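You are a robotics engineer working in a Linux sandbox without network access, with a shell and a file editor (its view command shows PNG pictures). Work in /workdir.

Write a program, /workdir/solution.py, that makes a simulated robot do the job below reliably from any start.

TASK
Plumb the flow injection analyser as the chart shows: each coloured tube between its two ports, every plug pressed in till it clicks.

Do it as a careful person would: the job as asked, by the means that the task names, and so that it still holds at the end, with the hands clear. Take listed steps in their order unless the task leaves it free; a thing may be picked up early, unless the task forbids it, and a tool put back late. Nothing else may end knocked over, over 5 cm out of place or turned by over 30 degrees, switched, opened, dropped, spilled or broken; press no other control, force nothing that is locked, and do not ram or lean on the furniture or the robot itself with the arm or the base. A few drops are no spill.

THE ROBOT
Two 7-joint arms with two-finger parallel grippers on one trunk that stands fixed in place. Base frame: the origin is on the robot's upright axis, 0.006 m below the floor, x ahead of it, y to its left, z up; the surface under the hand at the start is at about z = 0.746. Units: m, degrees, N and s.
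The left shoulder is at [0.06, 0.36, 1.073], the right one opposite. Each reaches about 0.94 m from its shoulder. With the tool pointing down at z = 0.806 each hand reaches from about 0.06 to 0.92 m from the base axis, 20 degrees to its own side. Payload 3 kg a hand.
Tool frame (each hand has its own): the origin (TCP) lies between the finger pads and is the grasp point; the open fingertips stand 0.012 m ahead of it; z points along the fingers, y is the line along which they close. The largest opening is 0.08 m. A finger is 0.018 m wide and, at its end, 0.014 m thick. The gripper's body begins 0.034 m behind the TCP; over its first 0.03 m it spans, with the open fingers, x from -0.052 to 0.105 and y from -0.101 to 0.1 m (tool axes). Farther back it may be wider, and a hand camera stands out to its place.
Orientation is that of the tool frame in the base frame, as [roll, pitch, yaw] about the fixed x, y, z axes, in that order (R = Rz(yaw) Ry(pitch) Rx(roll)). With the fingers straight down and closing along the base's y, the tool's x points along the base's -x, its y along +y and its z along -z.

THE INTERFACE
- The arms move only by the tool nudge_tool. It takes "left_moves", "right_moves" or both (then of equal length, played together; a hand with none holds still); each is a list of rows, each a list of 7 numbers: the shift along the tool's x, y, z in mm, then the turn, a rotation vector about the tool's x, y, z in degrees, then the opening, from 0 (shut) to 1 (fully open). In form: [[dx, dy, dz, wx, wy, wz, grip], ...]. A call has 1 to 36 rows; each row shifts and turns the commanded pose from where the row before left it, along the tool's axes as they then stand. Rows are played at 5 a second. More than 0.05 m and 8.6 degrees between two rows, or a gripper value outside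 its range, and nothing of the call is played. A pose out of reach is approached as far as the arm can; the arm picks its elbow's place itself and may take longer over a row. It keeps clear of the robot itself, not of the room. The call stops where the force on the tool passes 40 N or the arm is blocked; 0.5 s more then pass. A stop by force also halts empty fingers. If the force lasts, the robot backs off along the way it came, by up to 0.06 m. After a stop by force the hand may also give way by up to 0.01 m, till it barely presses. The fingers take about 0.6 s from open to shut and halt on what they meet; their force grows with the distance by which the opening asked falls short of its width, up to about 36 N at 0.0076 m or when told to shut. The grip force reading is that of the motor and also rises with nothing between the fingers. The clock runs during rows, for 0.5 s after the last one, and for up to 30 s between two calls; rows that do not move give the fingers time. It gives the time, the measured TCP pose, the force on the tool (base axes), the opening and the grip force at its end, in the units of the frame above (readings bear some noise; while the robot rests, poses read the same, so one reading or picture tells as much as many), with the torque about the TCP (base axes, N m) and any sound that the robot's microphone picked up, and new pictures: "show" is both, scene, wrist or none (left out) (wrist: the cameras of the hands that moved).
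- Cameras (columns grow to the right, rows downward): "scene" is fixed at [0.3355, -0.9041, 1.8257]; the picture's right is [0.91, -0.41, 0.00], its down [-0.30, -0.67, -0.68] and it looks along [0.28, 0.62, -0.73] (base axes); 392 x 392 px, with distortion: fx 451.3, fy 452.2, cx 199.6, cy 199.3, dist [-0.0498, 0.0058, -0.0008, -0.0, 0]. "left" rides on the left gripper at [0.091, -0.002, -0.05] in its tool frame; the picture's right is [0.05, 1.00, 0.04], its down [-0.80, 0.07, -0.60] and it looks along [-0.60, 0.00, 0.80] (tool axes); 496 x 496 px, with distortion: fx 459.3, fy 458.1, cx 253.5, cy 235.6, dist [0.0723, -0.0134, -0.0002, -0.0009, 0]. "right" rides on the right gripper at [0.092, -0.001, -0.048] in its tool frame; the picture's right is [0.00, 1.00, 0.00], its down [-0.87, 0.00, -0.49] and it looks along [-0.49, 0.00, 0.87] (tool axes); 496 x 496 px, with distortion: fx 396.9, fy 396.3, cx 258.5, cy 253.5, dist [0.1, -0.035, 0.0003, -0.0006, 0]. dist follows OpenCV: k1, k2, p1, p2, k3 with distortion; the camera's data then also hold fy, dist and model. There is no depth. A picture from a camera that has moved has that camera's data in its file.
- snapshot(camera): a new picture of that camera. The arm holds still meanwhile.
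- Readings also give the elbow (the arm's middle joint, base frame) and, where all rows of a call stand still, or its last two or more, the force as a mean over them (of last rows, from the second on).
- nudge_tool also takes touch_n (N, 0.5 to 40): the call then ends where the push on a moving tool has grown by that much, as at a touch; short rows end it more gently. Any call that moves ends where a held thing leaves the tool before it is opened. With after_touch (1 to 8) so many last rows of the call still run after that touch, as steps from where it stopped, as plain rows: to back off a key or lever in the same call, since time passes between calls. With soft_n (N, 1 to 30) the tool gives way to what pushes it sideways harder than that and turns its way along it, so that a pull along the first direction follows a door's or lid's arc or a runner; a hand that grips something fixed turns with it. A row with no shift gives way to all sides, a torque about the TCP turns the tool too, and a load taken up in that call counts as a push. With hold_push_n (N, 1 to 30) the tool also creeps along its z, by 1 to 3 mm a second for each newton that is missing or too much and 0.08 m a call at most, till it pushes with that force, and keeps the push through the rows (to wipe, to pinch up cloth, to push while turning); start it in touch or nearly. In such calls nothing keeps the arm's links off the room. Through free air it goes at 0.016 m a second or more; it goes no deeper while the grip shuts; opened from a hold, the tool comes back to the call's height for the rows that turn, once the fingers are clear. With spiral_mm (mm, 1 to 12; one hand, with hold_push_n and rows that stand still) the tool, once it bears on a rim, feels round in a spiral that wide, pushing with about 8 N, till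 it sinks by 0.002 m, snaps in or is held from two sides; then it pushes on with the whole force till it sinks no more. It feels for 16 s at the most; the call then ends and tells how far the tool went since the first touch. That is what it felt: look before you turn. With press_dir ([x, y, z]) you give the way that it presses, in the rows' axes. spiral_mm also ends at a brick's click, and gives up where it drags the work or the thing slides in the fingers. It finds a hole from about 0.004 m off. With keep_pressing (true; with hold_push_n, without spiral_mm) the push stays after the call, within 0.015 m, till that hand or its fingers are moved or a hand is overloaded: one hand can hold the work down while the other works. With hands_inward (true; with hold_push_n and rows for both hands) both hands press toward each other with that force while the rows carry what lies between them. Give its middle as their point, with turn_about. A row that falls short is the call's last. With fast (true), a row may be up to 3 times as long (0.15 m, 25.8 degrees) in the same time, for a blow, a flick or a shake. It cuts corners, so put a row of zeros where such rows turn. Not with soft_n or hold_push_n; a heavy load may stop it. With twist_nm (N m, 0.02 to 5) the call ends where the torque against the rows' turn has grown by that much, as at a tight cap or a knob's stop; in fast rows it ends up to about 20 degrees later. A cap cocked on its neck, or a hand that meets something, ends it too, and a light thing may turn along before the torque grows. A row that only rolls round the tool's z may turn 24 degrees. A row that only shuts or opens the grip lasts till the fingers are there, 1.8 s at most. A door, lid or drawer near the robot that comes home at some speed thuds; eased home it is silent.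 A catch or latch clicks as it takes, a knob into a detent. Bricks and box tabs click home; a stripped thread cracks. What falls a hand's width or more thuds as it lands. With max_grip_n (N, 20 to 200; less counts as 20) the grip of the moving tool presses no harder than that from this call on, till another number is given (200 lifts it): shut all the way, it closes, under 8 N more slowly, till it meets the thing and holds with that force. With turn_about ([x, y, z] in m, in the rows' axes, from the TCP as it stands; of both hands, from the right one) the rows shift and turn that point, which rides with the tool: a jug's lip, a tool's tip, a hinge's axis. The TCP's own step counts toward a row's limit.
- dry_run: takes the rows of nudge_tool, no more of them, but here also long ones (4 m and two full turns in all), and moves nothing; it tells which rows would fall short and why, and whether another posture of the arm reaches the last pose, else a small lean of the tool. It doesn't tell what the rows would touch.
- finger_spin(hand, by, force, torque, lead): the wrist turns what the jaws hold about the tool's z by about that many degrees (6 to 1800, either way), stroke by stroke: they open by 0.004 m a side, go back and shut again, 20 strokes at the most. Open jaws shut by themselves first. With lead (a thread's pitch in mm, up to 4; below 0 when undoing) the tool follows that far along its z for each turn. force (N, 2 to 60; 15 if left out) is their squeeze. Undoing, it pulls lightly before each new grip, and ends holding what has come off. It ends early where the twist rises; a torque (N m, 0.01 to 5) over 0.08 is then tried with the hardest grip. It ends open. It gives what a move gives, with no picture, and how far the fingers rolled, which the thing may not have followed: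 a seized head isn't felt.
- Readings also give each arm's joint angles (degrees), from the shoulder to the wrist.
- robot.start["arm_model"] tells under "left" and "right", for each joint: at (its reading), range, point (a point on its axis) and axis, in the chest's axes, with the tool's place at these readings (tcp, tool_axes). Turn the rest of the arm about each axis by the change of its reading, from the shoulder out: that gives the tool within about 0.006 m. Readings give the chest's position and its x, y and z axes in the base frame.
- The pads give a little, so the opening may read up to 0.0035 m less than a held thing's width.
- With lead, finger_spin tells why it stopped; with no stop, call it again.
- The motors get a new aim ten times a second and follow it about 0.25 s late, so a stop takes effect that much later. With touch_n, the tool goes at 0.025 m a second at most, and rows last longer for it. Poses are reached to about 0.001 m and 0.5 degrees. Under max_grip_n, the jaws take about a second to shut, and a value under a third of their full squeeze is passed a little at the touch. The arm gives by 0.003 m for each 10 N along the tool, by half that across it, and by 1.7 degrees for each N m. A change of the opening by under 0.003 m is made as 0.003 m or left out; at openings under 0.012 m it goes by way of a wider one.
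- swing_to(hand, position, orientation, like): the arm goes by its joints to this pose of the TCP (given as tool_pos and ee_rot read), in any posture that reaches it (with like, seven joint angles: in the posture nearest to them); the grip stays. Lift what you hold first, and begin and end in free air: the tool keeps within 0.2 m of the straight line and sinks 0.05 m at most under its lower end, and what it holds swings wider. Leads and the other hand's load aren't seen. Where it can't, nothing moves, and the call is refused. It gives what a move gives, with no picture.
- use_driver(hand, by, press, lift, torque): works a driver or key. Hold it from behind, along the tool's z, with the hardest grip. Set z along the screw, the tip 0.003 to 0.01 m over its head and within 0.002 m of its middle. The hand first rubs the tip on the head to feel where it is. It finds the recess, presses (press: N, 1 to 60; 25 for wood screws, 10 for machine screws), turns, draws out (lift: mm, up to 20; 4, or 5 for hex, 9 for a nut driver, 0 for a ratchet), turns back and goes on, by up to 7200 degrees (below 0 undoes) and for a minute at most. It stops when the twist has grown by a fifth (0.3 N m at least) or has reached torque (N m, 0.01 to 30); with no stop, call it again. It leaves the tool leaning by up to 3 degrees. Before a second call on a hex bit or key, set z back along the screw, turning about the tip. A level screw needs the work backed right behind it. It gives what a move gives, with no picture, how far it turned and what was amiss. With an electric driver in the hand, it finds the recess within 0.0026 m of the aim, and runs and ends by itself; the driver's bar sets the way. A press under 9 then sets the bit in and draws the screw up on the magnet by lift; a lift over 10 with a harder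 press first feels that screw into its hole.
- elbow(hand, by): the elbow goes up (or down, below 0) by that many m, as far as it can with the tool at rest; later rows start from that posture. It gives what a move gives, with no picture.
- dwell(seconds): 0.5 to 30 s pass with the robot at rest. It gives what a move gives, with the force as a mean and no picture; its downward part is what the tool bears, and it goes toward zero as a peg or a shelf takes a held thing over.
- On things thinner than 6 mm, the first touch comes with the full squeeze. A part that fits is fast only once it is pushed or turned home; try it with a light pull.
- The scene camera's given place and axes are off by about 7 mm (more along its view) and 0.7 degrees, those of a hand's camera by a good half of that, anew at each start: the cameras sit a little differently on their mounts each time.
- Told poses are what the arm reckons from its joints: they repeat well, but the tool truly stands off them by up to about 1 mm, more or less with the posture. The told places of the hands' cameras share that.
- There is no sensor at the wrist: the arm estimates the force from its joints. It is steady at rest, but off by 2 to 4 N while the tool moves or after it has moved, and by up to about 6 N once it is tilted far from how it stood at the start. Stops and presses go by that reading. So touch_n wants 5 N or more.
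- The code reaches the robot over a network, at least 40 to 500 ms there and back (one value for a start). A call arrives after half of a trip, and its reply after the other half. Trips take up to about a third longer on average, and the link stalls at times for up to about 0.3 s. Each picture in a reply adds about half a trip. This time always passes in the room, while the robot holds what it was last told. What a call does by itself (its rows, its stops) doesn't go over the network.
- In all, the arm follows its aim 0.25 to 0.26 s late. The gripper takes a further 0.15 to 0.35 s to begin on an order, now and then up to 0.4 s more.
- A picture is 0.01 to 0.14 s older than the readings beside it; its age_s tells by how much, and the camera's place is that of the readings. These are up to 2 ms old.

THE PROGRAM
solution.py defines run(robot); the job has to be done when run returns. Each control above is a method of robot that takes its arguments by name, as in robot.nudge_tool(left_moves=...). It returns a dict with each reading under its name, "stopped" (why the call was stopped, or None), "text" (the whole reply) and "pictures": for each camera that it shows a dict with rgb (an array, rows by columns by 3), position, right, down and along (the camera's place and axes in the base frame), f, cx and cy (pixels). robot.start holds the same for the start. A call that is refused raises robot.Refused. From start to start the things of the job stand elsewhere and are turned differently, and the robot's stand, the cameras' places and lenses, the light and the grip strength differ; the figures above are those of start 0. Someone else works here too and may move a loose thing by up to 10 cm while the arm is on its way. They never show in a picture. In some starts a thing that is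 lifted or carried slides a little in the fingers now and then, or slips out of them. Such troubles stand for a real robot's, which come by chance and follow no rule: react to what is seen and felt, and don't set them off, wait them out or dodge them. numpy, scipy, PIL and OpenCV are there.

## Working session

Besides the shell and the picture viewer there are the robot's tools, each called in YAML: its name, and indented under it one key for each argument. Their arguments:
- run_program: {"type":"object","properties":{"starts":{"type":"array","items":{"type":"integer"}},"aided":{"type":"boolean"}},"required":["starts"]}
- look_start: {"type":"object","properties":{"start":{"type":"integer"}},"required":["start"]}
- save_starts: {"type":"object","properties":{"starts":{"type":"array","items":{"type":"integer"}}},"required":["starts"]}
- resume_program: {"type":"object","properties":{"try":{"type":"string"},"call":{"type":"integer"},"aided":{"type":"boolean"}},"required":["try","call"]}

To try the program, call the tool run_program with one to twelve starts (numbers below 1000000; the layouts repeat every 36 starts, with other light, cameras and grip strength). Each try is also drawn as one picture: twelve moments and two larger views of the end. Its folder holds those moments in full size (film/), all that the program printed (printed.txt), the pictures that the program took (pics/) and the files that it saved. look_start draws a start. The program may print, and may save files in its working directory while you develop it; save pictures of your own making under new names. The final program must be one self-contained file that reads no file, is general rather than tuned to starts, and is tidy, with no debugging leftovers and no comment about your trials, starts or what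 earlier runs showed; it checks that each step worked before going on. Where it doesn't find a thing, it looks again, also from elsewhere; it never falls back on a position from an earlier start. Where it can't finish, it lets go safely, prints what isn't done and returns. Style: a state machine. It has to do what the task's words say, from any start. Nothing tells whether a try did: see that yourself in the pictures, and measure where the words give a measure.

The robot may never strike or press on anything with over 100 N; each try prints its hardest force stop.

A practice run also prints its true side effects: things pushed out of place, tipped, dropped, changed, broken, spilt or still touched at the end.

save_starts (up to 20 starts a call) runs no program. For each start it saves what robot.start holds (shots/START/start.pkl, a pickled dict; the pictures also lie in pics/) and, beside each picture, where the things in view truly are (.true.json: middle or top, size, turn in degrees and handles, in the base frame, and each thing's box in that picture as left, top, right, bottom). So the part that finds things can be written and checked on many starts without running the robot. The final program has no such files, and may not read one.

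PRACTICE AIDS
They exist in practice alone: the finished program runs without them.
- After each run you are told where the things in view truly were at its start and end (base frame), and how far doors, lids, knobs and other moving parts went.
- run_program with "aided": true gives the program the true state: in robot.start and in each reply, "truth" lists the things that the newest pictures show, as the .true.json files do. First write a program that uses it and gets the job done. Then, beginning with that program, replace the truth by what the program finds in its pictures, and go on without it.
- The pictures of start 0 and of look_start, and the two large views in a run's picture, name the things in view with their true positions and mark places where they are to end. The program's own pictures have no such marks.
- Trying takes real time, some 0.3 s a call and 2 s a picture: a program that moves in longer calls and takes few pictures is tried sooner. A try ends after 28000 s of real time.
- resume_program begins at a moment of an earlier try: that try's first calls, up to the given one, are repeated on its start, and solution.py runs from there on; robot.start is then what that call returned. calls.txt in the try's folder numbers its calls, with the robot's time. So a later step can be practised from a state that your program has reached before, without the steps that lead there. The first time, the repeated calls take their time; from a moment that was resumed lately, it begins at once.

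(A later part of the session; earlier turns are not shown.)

```bash
cd /workdir && cat src/h_plan.py src/z_debug.py build.py
```

```text
# ---------------------------------------------------------------- grips and plans

# A grip is the tool's pose in the plug's frame. Its slant tips the tool toward its camera.
Hold = namedtuple("Hold", "kind grip hang")
Seat = namedtuple("Seat", "port yaw slant")
Plan = namedtuple("Plan", "cost fitter helper seats")

SPREAD_APART = 12.0  # the helper's slant over the fitter's, which keeps the two hands apart
TETHER = 0.165  # how far a held plug may be from the seated one
BACK_LIMIT = 0.955  # the bottles stand beyond this x


def rear_grip(slant):
    """From behind, in line with the plug."""
    back = 0.0045 + 0.006 * abs(np.sin(np.radians(slant)))
    return Pose(-back * UP, turn(EY, -slant)).backed(0.0055)


def cross_grip(along, slant, depth=0.006):
    """Across the plug, this far toward its tip, with the camera on the tip's side."""
    return Pose(along * UP, turn(EY, -90 - slant)).backed(depth)


def front_grip(slant, scale):
    return cross_grip(BODY_HALF * scale + 0.002 + 0.003 * np.sin(np.radians(slant)), slant, 0.005)


def slant_of(grip):
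    """The slant of a grip across the plug."""
    return float(np.degrees(np.arctan2(-grip.R[2, 2], grip.R[2, 0])))


def furnish(panel, chart=None, chart_half=None):
    """The fixed things that the arms keep clear of."""
    parts = {
        "housing": [(-0.085, -0.18, -0.046), (0.085, 0.18, -0.004)],
        "bar": [(0.085, -0.18, -0.046), (0.145, 0.18, 0.009)],
        "modules": [(0.095, -0.17, 0.0), (0.14, 0.165, 0.036)],
        "pump": [(0.096, 0.12, 0.0), (0.137, 0.161, 0.044)],
    }
    room = {name: Body.block(panel.pose, *panel.scale * np.array(box)) for name, box in parts.items()}
    room["back"] = Body(Pose(UP * panel.table, np.eye(3)), [((BACK_LIMIT, -1, 0), (2, 1, 0.2))])
    if chart is not None:
        room["chart"] = Body.block(chart, -chart_half - 0.01, chart_half + 0.01)
    return room


class Planner:
    """Chooses the hands' poses for the steps in which they work together."""

    def __init__(self, rig, panel):
        self.rig, self.panel = rig, panel
        self.clearing = np.array([0.45, 0.0, panel.table + 0.38])  # free air in front of the analyser

    def seated(self, port, yaw):
        """The pose of a plug that is home in this port."""
        return Pose(self.panel.port(port) + UP * BODY_HALF * self.panel.scale, fingers_down(yaw))

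    def seat(self, fitter, port, facing, slants):
        """The best way to stand over a port, with the tube leaving the hand toward `facing`."""
        options = [((off / 45) ** 2 + abs(slant) / 6, Seat(port, facing + off, slant))
                   for off in range(-105, 106, 15) for slant in slants]
        return cheapest(options, lambda seat: self.rig.strain(
            {fitter: self.seated(port, seat.yaw).then(rear_grip(seat.slant))}))

    def meeting(self, fitter, helper_grip, slant, first=None):
        """The best (plug, helper) poses for a handover: in the clearing, or beside the first seat."""
        helper, side = OTHER[fitter], SIDE[fitter]
        options = []
        for off, tilt, roll in itertools.product((0, -20, 20, -40), (58, 48, 68), (20, 0, 35)):
            yaw = side * (90 + off)
            place = self.clearing
            if first is not None:
                place = self.panel.port(first.port) - 0.1 * heading(yaw) + 0.125 * UP
            plug = Pose(place, fingers_down(yaw, -tilt - slant))
            cost = abs(off) / 30 + abs(tilt - 58) / 20 + abs(roll - 20) / 40
            options.append((cost, (plug, plug.turned(UP, -side * roll).then(helper_grip))))

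        def strain(option):
            plug, waiting = option
            cost = self.rig.strain({fitter: plug.then(rear_grip(slant)), helper: waiting}, fingers=False)
            if first is not None and cost < np.inf:
                pressing = self.seated(first.port, first.yaw).then(rear_grip(first.slant))
                cost += max(self.rig.strain({fitter: pressing.shifted(UP * lift), helper: waiting})
                            for lift in (0.02, 0.12))
            return cost

        return cheapest(options, strain)

    def link(self, fitter, ports):
        """The best plan for this hand to fit a tube between these ports."""
        best = Plan(np.inf, fitter, OTHER[fitter], None)
        slants = (0, 8, -8, 14, -14, 20, -20)
        for one, two in (ports, ports[::-1]):
            places = np.array([self.panel.port(one), self.panel.port(two)])
            if norm(places[:, :2] - self.rig.chains[fitter].points[0, :2]).max() > 0.86:
                continue
            cost_one, first = self.seat(fitter, one, -90 * SIDE[fitter], slants)
            cost_two, second = self.seat(fitter, two, bearing(places[0] - places[1]), slants)
            if cost_one + cost_two < best.cost:
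                grip = front_grip(max(second.slant, 0) + SPREAD_APART, self.panel.scale)
                cost = cost_one + cost_two + self.meeting(fitter, grip, second.slant, first)[0]
                best = min(best, best._replace(cost=cost, seats=(first, second)), key=lambda plan: plan.cost)
        return best




# ======== DEBUG ========
import pickle, time, io, os, traceback, builtins, base64, zlib
np.set_printoptions(precision=4, suppress=True, linewidth=220)
T0 = time.time()
D = dict(calls=0, pics=0, truth=None, job=None, fits=[], steps=0)
def log(*a):
    with open('log.txt', 'a') as f: builtins.print(*a, file=f)
def print(*a):
    builtins.print(*[str(x)[:150] for x in a]); log('!!', *a)
class _P(pickle.Pickler):
    def persistent_id(self, o):
        if isinstance(o, type) and o in (Pose, Panel, Palette, Body, Hold, Seat, Plan, Chain, Fit, View, Witness, Rig, Planner): return o.__name__
        if o is D.get('robot'): return '_robot'
class _U(pickle.Unpickler):
    def persistent_load(self, n): return D['robot'] if n == '_robot' else globals()[n]
def dump(o, f):
    with open(f, 'wb') as h: _P(h, 4).dump(o)
_call = Rig.call
def call(self, control, **kw):
    r = _call(self, control, **kw); D['calls'] += 1; l = self.reply
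    extra = [x[:260] for x in l['text'].split('\n') if not x.startswith(('left_', 'right_', 'chest', 'time')) and 'joints allow' not in x]
    hs = [h for h in HANDS if h + '_moves' in kw or kw.get('hand') == h]
    log(f"#{D['calls']} t={l['time']} [{time.time()-T0:.0f}s] {control} {max([len(kw.get(h+'_moves',[])) for h in HANDS])}", {k: v for k, v in kw.items() if 'moves' not in k} or '', extra or '')
    for h in hs:
        p = self.pose(h); q = self.chains[h].reach(p)
        log(f"     {h[0]} {p.p} yaw {self.chains[h].yaw(p):.0f} tilt {angle_between(p.R[:,2],-UP):.1f} F{l[h+'_ft_force']} w {l[h+'_width']} g {l[h+'_grasp_force']} q{np.round(l[h+'_joint angles']).astype(int).tolist()} dq {None if q is None else int(np.abs(np.degrees(q)-l[h+'_joint angles']).max())}")
    return r
Rig.call = call
def look(self, hand):
    r = self.robot.snapshot(camera=hand); D['calls'] += 1; D['pics'] += 1
    v = View(r["pictures"][hand], hand, self.fixes[hand], [self.body(each) for each in HANDS]); v.n = D['calls']
    v.state = {k: x for k, x in self.reply.items() if k not in ('pictures', 'arm_model', 'truth', 'text')}; v.truth = r.get('truth')
    b = v.bodies; v.bodies = [Body(x.pose, x.boxes) for x in b]; dump(v, f"v{v.n:04d}.pkl"); v.bodies = b
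    log(f"#{D['calls']} look {hand}")
    return v
Rig.look = look
_fit = fit_plug
def fit_plug(ws, guess, spread, seeds=1):
    r = _fit(ws, guess, spread, seeds)
    if spread is not LYING:
        c = D['job'].colour; tr = [t for w in ws for t in (w.view.truth or []) if t['name'].startswith(f'{c} l')]
        t = min(tr, key=lambda t: norm(t['centre'] - r.plug.p), default=None)
        log(f"     fit{len(D['fits'])} v{[w.view.n for w in ws]} {r.score:.2f} {r.scores.round(2)} d={(1000*guess.into(r.plug.p)).round(1)} lean={np.degrees(r.plug.R[:,2]@guess.R[:,:2]).round(1)} at {r.plug.p} tilt {angle_between(r.plug.R[:,2],-UP):.1f}",
            '' if t is None else f"TRUE err {(1000*(r.plug.backed(-.0015).p-t['centre'])).round(1)} tilt {t.get('tilt')}")
        D['fits'].append(dict(views=[(w.view.n, w.view.eye) for w in ws], guess=guess, spread=spread, seeds=seeds, fit=r, colour=c, state=D['state']))
    return r
_anchor = anchor
def anchor(*a):
    r = _anchor(*a); log('     anchor', None if r is None else (1000 * r).round(2)); return r
_step = Job.step
def step(self, state):
    D['job'] = self; n = D['state'] = state.__name__
    if n not in ('choose',):
        log(f"== {self.colour} {n} after call {D['calls']} t={self.rig.reply['time']} holds { {h:(x.kind,(1000*x.grip.p).round(1).tolist(),round(slant_of(x.grip))) for h,x in self.holds.items()} } plan {self.plan and (round(self.plan.cost,1),self.plan.fitter,[(s.port,round(s.yaw),s.slant) for s in self.plan.seats])}")
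        rep = self.rig.reply; self.rig.reply = None
        dump((self.__dict__, n), f"s{D['calls']:04d}.pkl"); self.rig.reply = rep
        dump(D['fits'], 'fits.pkl')
    if STOP(self, n): return None
    return _step(self, state)
Job.step = step
def run(robot):
    D['robot'] = robot
    try:
        if RESUME:
            job = Job.__new__(Job); d, n = _U(io.BytesIO(zlib.decompress(base64.b64decode(RESUME[1])))).load()
            job.__dict__.update(d); job.rig.reply = robot.start; D['calls'] = RESUME[0]; D['job'] = job; D['state'] = 'x'
            state = EXPERIMENT(job) if EXPERIMENT else getattr(job, n)
            while state is not None: state = job.step(state)
        else:
            Job(robot).run()
    except Exception:
        builtins.print(traceback.format_exc()[-900:]); log(traceback.format_exc())
    dump(D['fits'], 'fits.pkl')
    log('END', time.time() - T0)
STOP = lambda job, n: False
RESUME = EXPERIMENT = None
# usage: build.py [final] [resume RUN CALL] [extra.py ...]
import sys,glob,base64,zlib
a=sys.argv[1:]
s=''.join(open(f).read() for f in sorted(glob.glob('src/[a-y]_*.py')))
if 'final' not in a:
    s+=open('src/z_debug.py').read()
    if 'resume' in a:
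        i=a.index('resume');n=int(a[i+2])
        s+=f"RESUME = ({n}, {base64.b64encode(zlib.compress(open(f'{a[i+1]}/s{n:04d}.pkl','rb').read()))!r})\n"
    for f in a:
        if f.endswith('.py'): s+=open(f).read()
        elif '=' in f: s+=f+'\n'
compile(s,'solution.py','exec'); open('solution.py','w').write(s); print(len(s.splitlines()),'lines')
```

```bash
cd /workdir && cat src/i_job.py
```

```text
# ---------------------------------------------------------------- the job

IN_FINGERS = (0.002, 0.0006, 0.002, 7, 1.5)
SLID_IN_FINGERS = (0.004, 0.001, 0.005, 30, 2.5)
HANGING = (0.022, 0.022, 0.014, 14, 14)
NEARBY = (0.003, 0.003, 0.003, 8, 8)
SETBACKS_A_TUBE, ROUNDS = 7, 3


class Job:
    """The state machine. Each state is a method that gives the next one."""

    def __init__(self, robot):
        self.rig = Rig(robot)
        self.panel = self.planner = None
        self.palettes, self.links, self.lying = {}, {}, {}
        self.queue, self.done = [], set()
        self.colour, self.plans, self.plan = None, {}, None
        self.holds, self.seated = {}, []
        self.setbacks = 0

    def run(self):
        state = self.survey
        while state is not None:
            state = self.step(state)

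    def step(self, state):
        try:
            return state()
        except Setback as setback:
            print(f"{self.colour or 'start'}, {state.__name__}: {setback}")
            self.setbacks += 1
            return self.take_stock

    # ------------------------------------------------------------ helpers

    def cruise(self):
        """A height at which a hanging tube passes over everything."""
        return self.rig.floor + 0.37

    def rest(self, hand):
        return Pose(np.array([0.5, 0.36 * SIDE[hand], self.cruise()]), fingers_down(-40 * SIDE[hand]))

    def witness(self, view, colour=None):
        return Witness(view, self.palettes[view.hand], colour or self.colour, self.panel.scale)

    def held_plug(self, hand):
        return self.rig.pose(hand).then(self.holds[hand].grip.inverse())

    def grips_plug(self, hand):
        return -0.0035 < self.rig.width(hand) - 2 * BODY_RADIUS * self.panel.scale < 0.003

    def measure_grip(self, hand, views):
        """Finds the plug in this hand's fingers anew; gives how far its tip was off."""
        guess, witnesses = self.held_plug(hand), [self.witness(view) for view in views]
        fit = fit_plug(witnesses, guess, IN_FINGERS)
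        if fit.score < 0.6:
            fit = max(fit, fit_plug(witnesses, guess, SLID_IN_FINGERS, 4), key=lambda fit: fit.score)
        if fit.score < 0.3 or not self.grips_plug(hand):
            raise Setback("the plug doesn't show in the fingers")
        self.holds[hand] = self.holds[hand]._replace(grip=fit.plug.inverse().then(self.rig.pose(hand)))
        return norm(fit.plug.backed(-0.02).p - guess.backed(-0.02).p)

    def close_on(self, hand, hold):
        self.rig.jaws(hand, SHUT)
        if hold.kind != "tube" and not self.grips_plug(hand):
            raise Setback(f"the jaws closed to {1000 * self.rig.width(hand):.1f} mm")
        self.holds[hand] = hold

    def let_go(self, hand, opening):
        self.holds.pop(hand, None)
        self.rig.jaws(hand, opening)

    def view_of(self, hand, target, yaw, lean, distance):
        """Takes the camera to look at a target, as near to this way as is easy; the other hand rests."""
        rig, other = self.rig, OTHER[hand]
        options = [(abs(off) / 60 + abs(more) / 20, rig.aimed(hand, target, yaw + off, lean + more, distance))
                   for off in (0, -25, 25, -50, 50, -90, 90, -135, 135, 180) for more in (0, -15, 15)]
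        pose = cheapest(options, lambda pose: rig.strain({hand: pose, other: self.rest(other)}))[1]
        if pose is None:
            raise Setback("no place to look from")
        rig.asked[hand] = FULL_OPENING
        rig.travel({hand: pose, other: self.rest(other)}, rig.floor + 0.2)
        return rig.look(hand)

    def overviews(self, x, y, lean, distance):
        """Both cameras look at their own side of the table."""
        rig = self.rig
        rig.asked = dict.fromkeys(HANDS, FULL_OPENING)
        rig.travel({hand: rig.aimed(hand, [x, y * SIDE[hand], rig.floor], 0, lean, distance) for hand in HANDS})
        return [rig.look(hand) for hand in HANDS]

    def lying_plugs(self, witness):
        screens = [thing for name, thing in self.rig.room.items() if name != "back"]
        return find_lying(witness, self.panel, screens)

    def note_lying(self, views, colours):
        for colour in colours:
            found = max((self.lying_plugs(self.witness(view, colour)) for view in views),
                        key=lambda fits: sum(fit.score for fit in fits))
            if found:
                near = [fit.plug.backed(0.02).p for fit in found if norm(fit.plug.p - found[0].plug.p) < 0.25]
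                self.lying[colour] = np.mean(near, axis=0)

    # ------------------------------------------------------------ looking round

    def survey(self):
        """Finds the analyser and sets the cameras right on its ports."""
        rig = self.rig
        views = self.overviews(0.66, 0.27 - 0.03 * self.setbacks, 20, 0.6)
        panel = find_panel(views, rig.floor + PANEL_HEIGHT)
        if panel is None:
            views.append(self.view_of(HANDS[self.setbacks % 2], [0.66, 0.0, rig.floor], 0, 20, 0.55))
            panel = find_panel(views[-1:], rig.floor + PANEL_HEIGHT) or find_panel(views, rig.floor + PANEL_HEIGHT)
        if panel is None:
            raise Setback("the analyser doesn't show")
        for hand in HANDS:
            for yaw, lean, distance in ((0, 15, 0.36), (-85, 40, 0.3), (-165, 15, 0.3)):
                views.append(self.view_of(hand, panel.pose.p, yaw * SIDE[hand], lean, distance))
        for _ in range(2):
            panel, fixes, miss = calibrate(views, panel)
        if miss > 0.5:
            raise Setback("the views of the ports disagree")
        for view in views:
            view.correct(fixes[view.hand])
        rig.fixes, rig.floor, rig.room = fixes, panel.table, furnish(panel)
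        self.panel, self.planner = panel, Planner(rig, panel)
        self.palettes = {hand: Palette([view for view in views if view.hand == hand], panel) for hand in HANDS}
        return functools.update_wrapper(functools.partial(self.study_chart, views[:2]), self.study_chart)

    def study_chart(self, overviews=()):
        """Reads which ports each tube joins."""
        for hand, aside in itertools.product(HANDS[::-1], (0.0, -0.13, 0.13)):
            target = [0.97, self.panel.pose.p[1] + aside, self.panel.table + 0.13]
            view = self.view_of(hand, target, -12 * SIDE[hand], 45, 0.62)
            chart = read_chart(view, self.palettes[hand], self.panel)
            if chart is not None:
                break
        else:
            raise Setback("the chart can't be read")
        self.links, self.rig.room = chart[0], furnish(self.panel, *chart[1:])
        order = sorted(self.links, key=lambda colour: np.dot(np.sum(self.links[colour], axis=0), [1, 0.1]))
        self.queue = order * ROUNDS
        if overviews:
            self.note_lying(overviews, order)
        return self.next_tube

    def search(self):
        """Looks all over the table for the tube."""
        self.lying.pop(self.colour, None)
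        for place in ((0.66, 0.27, 20, 0.6), (0.48, 0.2, 5, 0.5), (0.6, 0.48, 15, 0.55), (0.8, 0.19, 15, 0.5)):
            self.note_lying(self.overviews(*place), [self.colour])
            if self.colour in self.lying:
                return self.pick
        self.setbacks += 3
        raise Setback("the tube doesn't show anywhere")

    # ------------------------------------------------------------ choosing the next step

    def next_tube(self):
        self.queue = [colour for colour in self.queue if colour not in self.done]
        if not self.queue:
            return self.finish
        self.colour, self.seated, self.setbacks, self.plan = self.queue.pop(0), [], 0, None
        self.plans = {hand: self.planner.link(hand, self.links[self.colour]) for hand in HANDS}
        if all(plan.seats is None for plan in self.plans.values()):
            print(f"{self.colour}: its ports are out of reach")
            return self.next_tube
        return self.choose

    def can_offer(self, hand, hold, plan):
        """Whether this hold lets the plan's fitter take the plug from behind."""
        seat = plan.seats[len(self.seated)]
        return hand == plan.helper and hold.kind == "front" and 3 < slant_of(hold.grip) - seat.slant < 45

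    def best_plan(self, hand, hold):
        """The plan with the least cost, counting how often the tube would have to change hands."""
        def cost(plan):
            if plan.seats is None or self.can_offer(hand, hold, plan):
                return plan.cost
            return plan.cost + (1.5 if hand == plan.fitter else 3.0)

        plan = min(self.plans.values(), key=cost)
        return plan._replace(cost=cost(plan))

    def choose(self):
        """The next step, from what is seated and what the hands hold."""
        if len(self.seated) == 2:
            self.done.add(self.colour)
            return self.next_tube
        if not self.holds:
            return self.unplug if self.seated else self.pick if self.colour in self.lying else self.search
        hand, hold = next(iter(self.holds.items()))
        if self.plan is None:
            self.plan = self.best_plan(hand, hold)
        ready = hand == self.plan.fitter and hold.kind == "rear"
        if len(self.holds) == 2:
            return self.insert if ready else self.change_hands
        if self.can_offer(hand, hold, self.plan):
            return self.hand_over
        if self.seated:
            return self.insert if ready else self.put_down
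        return self.catch

    def take_stock(self):
        """After a setback: feels what the hands still hold and draws the empty ones back."""
        return self.finish

    # ------------------------------------------------------------ taking a tube up

    def grasps(self, witness, plugs):
        """Ways to take the lying tube, each as (cost, (what is gripped, hold))."""
        scale = self.panel.scale
        for plug in plugs:
            plug = Pose(plug.p, frame(plug.R[:, 2], UP))
            for slant, skew in itertools.product((10, 5, 0), (0, -15, 15)):
                hold = Hold("front", front_grip(slant, scale), 0.205)
                yield (10 - slant) / 15 + abs(skew) / 25, (plug.turned(EX, skew), hold)
            for slant, way in itertools.product((0, -15), (0, 180)):
                grip = Pose(np.zeros(3), turn(EX, way)).then(cross_grip(0.0, slant))
                yield 0.8 + abs(slant) / 30 + way / 360, (plug, Hold("body", grip, 0.205))
            for count, place in list(enumerate(trace_tube(witness, plug, 0.07)))[3::2]:
                for slant, way in itertools.product((0, -15, -30), (0, 180)):
                    grip = Pose(np.zeros(3), turn(EX, way)).then(cross_grip(0.0, slant, 0.01))
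                    yield 2.0 + abs(slant) / 30 + way / 360, (place, Hold("tube", grip, 0.205 - 0.005 * count))

    def landing(self, place, hold):
        """The tool's pose for a grasp, with the fingertips just on what the thing lies on."""
        tool = place.then(hold.grip)
        ground = self.panel.table if hold.kind == "tube" else place.p[2] - BODY_RADIUS * self.panel.scale
        lowest = tool.out([[-0.009, 0, FINGERTIP], [0.009, 0, FINGERTIP]])[:, 2].min()
        return tool.backed((lowest - ground) / tool.R[2, 2])

    def pick(self):
        """Takes the tube off the table, by the front of a plug if that can be done."""
        rig, place = self.rig, self.lying.pop(self.colour)
        hand = "left" if place[1] > 0 else "right"
        outward = bearing(place - rig.chains[hand].points[0])
        far = self.witness(self.view_of(hand, place, outward - 100 * SIDE[hand], 18, 0.32))
        plugs = [fit.plug for fit in self.lying_plugs(far)]
        if not plugs:
            raise Setback("the tube isn't where it lay")
        clutter = np.max([self.witness(far.view, colour).image[..., 0] for colour in COLOURS], axis=0)
        soles = np.array([[(x, y * way, FINGERTIP) for x in range(-9, 10, 3) for y in range(9, 29, 3)]
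                          for way in (-1, 1)]) * [0.001, 0.001, 1]

        def strain(option):
            tool = self.landing(*option)
            return 12 * far.view.sample(tool.out(soles), clutter).mean() + rig.strain({hand: tool}, 0.025)

        options = [(cost + self.best_plan(hand, grasp[1]).cost, grasp) for cost, grasp in self.grasps(far, plugs)]
        grasp = cheapest(options, strain)[1]
        if grasp is None:
            raise Setback("the tube can't be reached")
        place, hold = grasp
        rig.asked[hand] = 0.025
        rig.travel({hand: self.landing(place, hold).shifted(0.045 * UP)}, rig.floor + 0.19)
        near = self.witness(rig.look(hand))
        plug = min(plugs, key=lambda plug: norm(plug.p - place.p))
        if hold.kind == "tube":
            across = place.out(np.outer(np.linspace(-0.005, 0.005, 11), EY))
            there = near.view.sample(across[None], near.image)[..., 0].max() > 0.4
        else:
            fit = fit_plug([near, far], plug, (0.0015, 0.002, 0.002, 6, 6))
            there = fit.scores[0] > SURE
            place = fit.plug.then(plug.inverse().then(place))
        self.lying[self.colour] = plug.backed(0.02).p
        if not there:
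            raise Setback("the tube has been moved")
        tool = self.landing(place, hold)
        rig.move(hand, tool.shifted(0.004 * UP))
        if rig.shift(hand, tool.p - 0.003 * UP - rig.pose(hand).p, CREEP, touch_n=6):
            rig.shift(hand, 0.0003 * UP, CREEP)
        if hold.kind != "tube":
            hold = hold._replace(grip=Pose(place.into(rig.pose(hand).p) * [1, 0, 1], hold.grip.R))
        self.close_on(hand, hold)
        self.plan = None
        rig.move(hand, tool.shifted(0.02 * UP))
        over = np.mean([plug.p for plug in plugs], axis=0) - 0.04 * heading(outward)
        rig.go(*([{hand: Pose(over - back * heading(outward), tool.R).at_height(rig.floor + 0.25)}]
                 for back in (0.0, 0.04, 0.08)), pace=0.03)
        return self.choose

    # ------------------------------------------------------------ from hand to hand

    def catch(self):
        """The free hand takes the hanging plug by its front."""
        rig = self.rig
        (holder, hold), = self.holds.items()
        catcher, side = OTHER[holder], SIDE[holder]
        toward_camera = hold.kind != "rear" and hold.grip.R[2, 0] < 0
        R = fingers_down(50 * side, -20) if toward_camera else fingers_down(-90 * side, -5)
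        top = Pose(self.planner.clearing + 0.09 * UP, R)
        guess = Pose(top.out([0.04 if toward_camera else -0.03, 0, 0]) - hold.hang * UP, fingers_down(0))
        slant = SPREAD_APART + (max(self.plan.seats[int(hold.kind == "rear")].slant, 0)
                                if catcher == self.plan.helper else 0)
        grip = front_grip(slant, self.panel.scale)

        def tool_at(plug, yaw):
            lean = plug.R[:, 2] - 0.5 * heading(yaw + 90) * (plug.R[:, 2] @ heading(yaw + 90))
            return Pose(plug.p, frame(lean, -heading(yaw))).then(grip)

        def approach(plug):
            options = [(abs(off) / 30, side * (50 + off)) for off in (0, -15, 15, -30, 30)]
            yaw = cheapest(options, lambda yaw: rig.strain({holder: top, catcher: tool_at(plug, yaw)}))[1]
            if yaw is None:
                raise Setback("the hanging plug can't be reached")
            return yaw

        rig.asked[catcher] = 0.04
        rig.travel({holder: top, catcher: tool_at(guess, approach(guess)).backed(0.11)}, self.cruise() - 0.08)
        rig.call("dwell", seconds=1.0)
        plug, spread, seeds = guess, HANGING, 8
        for _ in range(5):
            fit = fit_plug([self.witness(rig.look(hand)) for hand in (catcher, holder)], plug, spread, seeds)
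            if fit.score < SURE and spread is HANGING:
                raise Setback("no plug hangs from the hand")
            if fit.score < SURE:
                spread, seeds = HANGING, 8
                continue
            still = spread is NEARBY and norm(fit.plug.p - plug.p) < 0.003
            if spread is HANGING:
                yaw = approach(fit.plug)
            plug, spread, seeds = fit.plug, NEARBY, 2
            if still:
                break
            rig.move(catcher, tool_at(plug, yaw).backed(0.04), pace=0.02)
        else:
            raise Setback("the hanging plug doesn't come to rest")
        rig.move(catcher, tool_at(plug, yaw))
        self.close_on(catcher, Hold("front", grip, 0.205))
        return self.choose

    def side_by_side(self, holder, wanted):
        """Legs that bring the hand that caught the lower plug round to a pose beside the holder."""
        rig, catcher = self.rig, OTHER[holder]
        low = self.planner.clearing - 0.11 * UP + 0.05 * SIDE[holder] * EY
        goals = {hand: pose.shifted(low - wanted[holder].p) for hand, pose in wanted.items()}
        if rig.pose(catcher).p[2] > rig.pose(holder).p[2] - 0.08:
            return [goals]
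        halfway = {hand: rig.chains[hand].between(rig.pose(hand), pose, 0.5) for hand, pose in goals.items()}
        aside = 0.12 * unit((wanted[catcher].p - wanted[holder].p) * [1, 1, 0]) - 0.06 * UP
        halfway[catcher] = Pose(halfway[holder].p + aside, halfway[catcher].R)
        return [halfway, goals]

    def change_hands(self):
        """The hand that caught the lower plug lifts it, and the first hand lets its end down."""
        rig = self.rig
        holder, catcher = self.holds
        side = SIDE[holder]
        wanted = {holder: Pose(np.zeros(3), rig.pose(holder).R),
                  catcher: Pose(np.array([0.0, -0.12 * side, 0.06]), fingers_down(75 * side, 60))}
        rig.go(self.side_by_side(holder, wanted))
        self.let_go(holder, 0.04)
        rig.go([{holder: rig.pose(holder).shifted([0, 0.09 * side, 0.07]),
                 catcher: rig.pose(catcher).at_height(self.cruise())}], pace=0.02)
        return self.choose

    def hand_over(self):
        """The helper offers its plug, and the fitter takes it from behind."""
        rig, plan = self.rig, self.plan
        fitter, helper = plan.fitter, plan.helper
        slant = plan.seats[len(self.seated)].slant
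        meeting = self.planner.meeting(fitter, self.holds[helper].grip, slant, *self.seated)[1]
        if meeting is None:
            raise Setback("the hands can't meet")
        plug, offering = meeting
        grip = rear_grip(slant)
        rig.asked[fitter] = WIDE
        if self.seated:
            rig.travel({fitter: plug.then(grip).backed(0.13)})
            rig.go([{fitter: plug.then(grip).backed(0.06), helper: offering}], pace=0.02)
        else:
            rig.travel({fitter: plug.then(grip).backed(0.06), helper: offering}, self.cruise())
        self.measure_grip(helper, [rig.look(fitter), rig.look(helper)])
        held = self.held_plug(helper)
        plug = Pose(held.p, frame(held.R[:, 2], plug.R[:, 0]))
        tool = plug.then(grip)
        rig.go([{fitter: tool.backed(0.03)}, {fitter: tool}], pace=SLOW)
        self.close_on(fitter, Hold("rear", grip, 0.18))
        self.let_go(helper, WIDE)
        rig.move(helper, rig.pose(helper).backed(0.03).shifted(0.03 * plug.R[:, 2]), pace=0.015)
        return self.choose

    # ------------------------------------------------------------ at the ports

    def over_port(self, seat, height):
        """The fitter's pose that holds its plug upright with the tip this high over the port."""
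        lift = (height + TIP_LENGTH * self.panel.scale) * UP
        return self.planner.seated(seat.port, seat.yaw).shifted(lift).then(self.holds[self.plan.fitter].grip)

    def bring_first(self, seat):
        rig, plan = self.rig, self.plan
        meeting = self.planner.meeting(plan.fitter, self.holds[plan.helper].grip, plan.seats[1].slant, seat)[1]
        if meeting is None:
            raise Setback("the helper has no place to wait")
        low = {plan.fitter: self.over_port(seat, 0.012), plan.helper: meeting[1]}
        high = {hand: pose.shifted(0.12 * UP) for hand, pose in low.items()}
        rig.go([*self.side_by_side(plan.fitter, low), high])
        rig.go([low], pace=0.015)

    def bring_second(self, seat):
        rig, plan = self.rig, self.plan
        port, low = self.panel.port(seat.port), self.over_port(seat, 0.012)
        span = norm(port - self.panel.port(self.seated[0].port))
        high = low.at_height(port[2] + np.clip(np.sqrt(max(TETHER ** 2 - span ** 2, 0)), 0.07, 0.135))
        options = [(abs(off + 20) / 40 + abs(lean - 58) / 20 + (distance - 0.24) * 15,
                    rig.aimed(plan.helper, port + 0.03 * UP, SIDE[plan.fitter] * (90 + off), lean, distance))
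                   for off in (-40, -20, 0, 20) for lean in (48, 58, 66) for distance in (0.24, 0.28, 0.33)]
        watching = cheapest(options, lambda pose: max(rig.strain({plan.fitter: tool, plan.helper: pose})
                                                      for tool in (low, high)))[1]
        if watching is None:
            raise Setback("the helper has no place to watch from")
        aside = watching.shifted([0, -0.08 * SIDE[plan.fitter], 0.03])
        rig.go([{plan.fitter: high, plan.helper: aside}], [{plan.helper: aside}, {plan.fitter: high}],
               [{plan.helper: aside.shifted([0, -0.1 * SIDE[plan.fitter], 0])}, {plan.fitter: high}], pace=0.03)
        rig.go([{plan.fitter: low, plan.helper: watching}], pace=0.015)

    def line_up(self, seat):
        """Both cameras see the plug and the ports together; the plug is set upright over its port."""
        rig, plan = self.rig, self.plan
        ports = sorted(PORTS, key=lambda port: norm(self.panel.port(port) - self.panel.port(seat.port)))
        views = [rig.look(plan.fitter), rig.look(plan.helper)]
        shifts = [anchor(view, self.panel, ports) for view in views]
        self.measure_grip(plan.fitter, views)
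        return shifts

    def press(self, seat):
        """Feeds the tip into the bore and presses till it clicks."""
        rig, hand = self.rig, self.plan.fitter
        home = self.over_port(seat, -TIP_LENGTH * self.panel.scale)
        rig.move(hand, self.over_port(seat, 0.003), pace=0.004)
        rig.move(hand, self.over_port(seat, 0.0015))
        clicks = rig.clicks
        rig.shift(hand, self.over_port(seat, -0.005).p - rig.pose(hand).p, CREEP, touch_n=6)
        deeper = rig.pose(hand).p[2]
        for _ in range(9):
            if rig.clicks > clicks or rig.force(hand)[2] > 30:
                break
            by = (home.p - rig.pose(hand).p) * [1, 1, 0] - 0.003 * UP
            rig.shift(hand, by, 0.002)
            deeper -= 0.003
        rig.shift(hand, (rig.pose(hand).p[2] - deeper) * UP, 0.004)
        return rig.clicks > clicks

    def insert(self):
        """The fitter brings its plug over the port, presses it home and lets go."""
        rig, fitter = self.rig, self.plan.fitter
        seat = self.plan.seats[len(self.seated)]
        if self.seated:
            self.bring_second(seat)
        else:
            self.bring_first(seat)
        self.line_up(seat)
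        if not self.press(seat):
            raise Setback("the plug didn't click")
        self.seated.append(seat)
        self.let_go(fitter, AJAR)
        rig.move(fitter, rig.pose(fitter).shifted(0.13 * UP), pace=0.02)
        return self.choose

    def unplug(self):
        return self.finish

    def put_down(self):
        return self.finish

    def finish(self):
        missing = [colour for colour in COLOURS if colour not in self.done]
        print("not done: " + ", ".join(missing) if missing else "all tubes are plumbed")


def run(robot):
    Job(robot).run()
```

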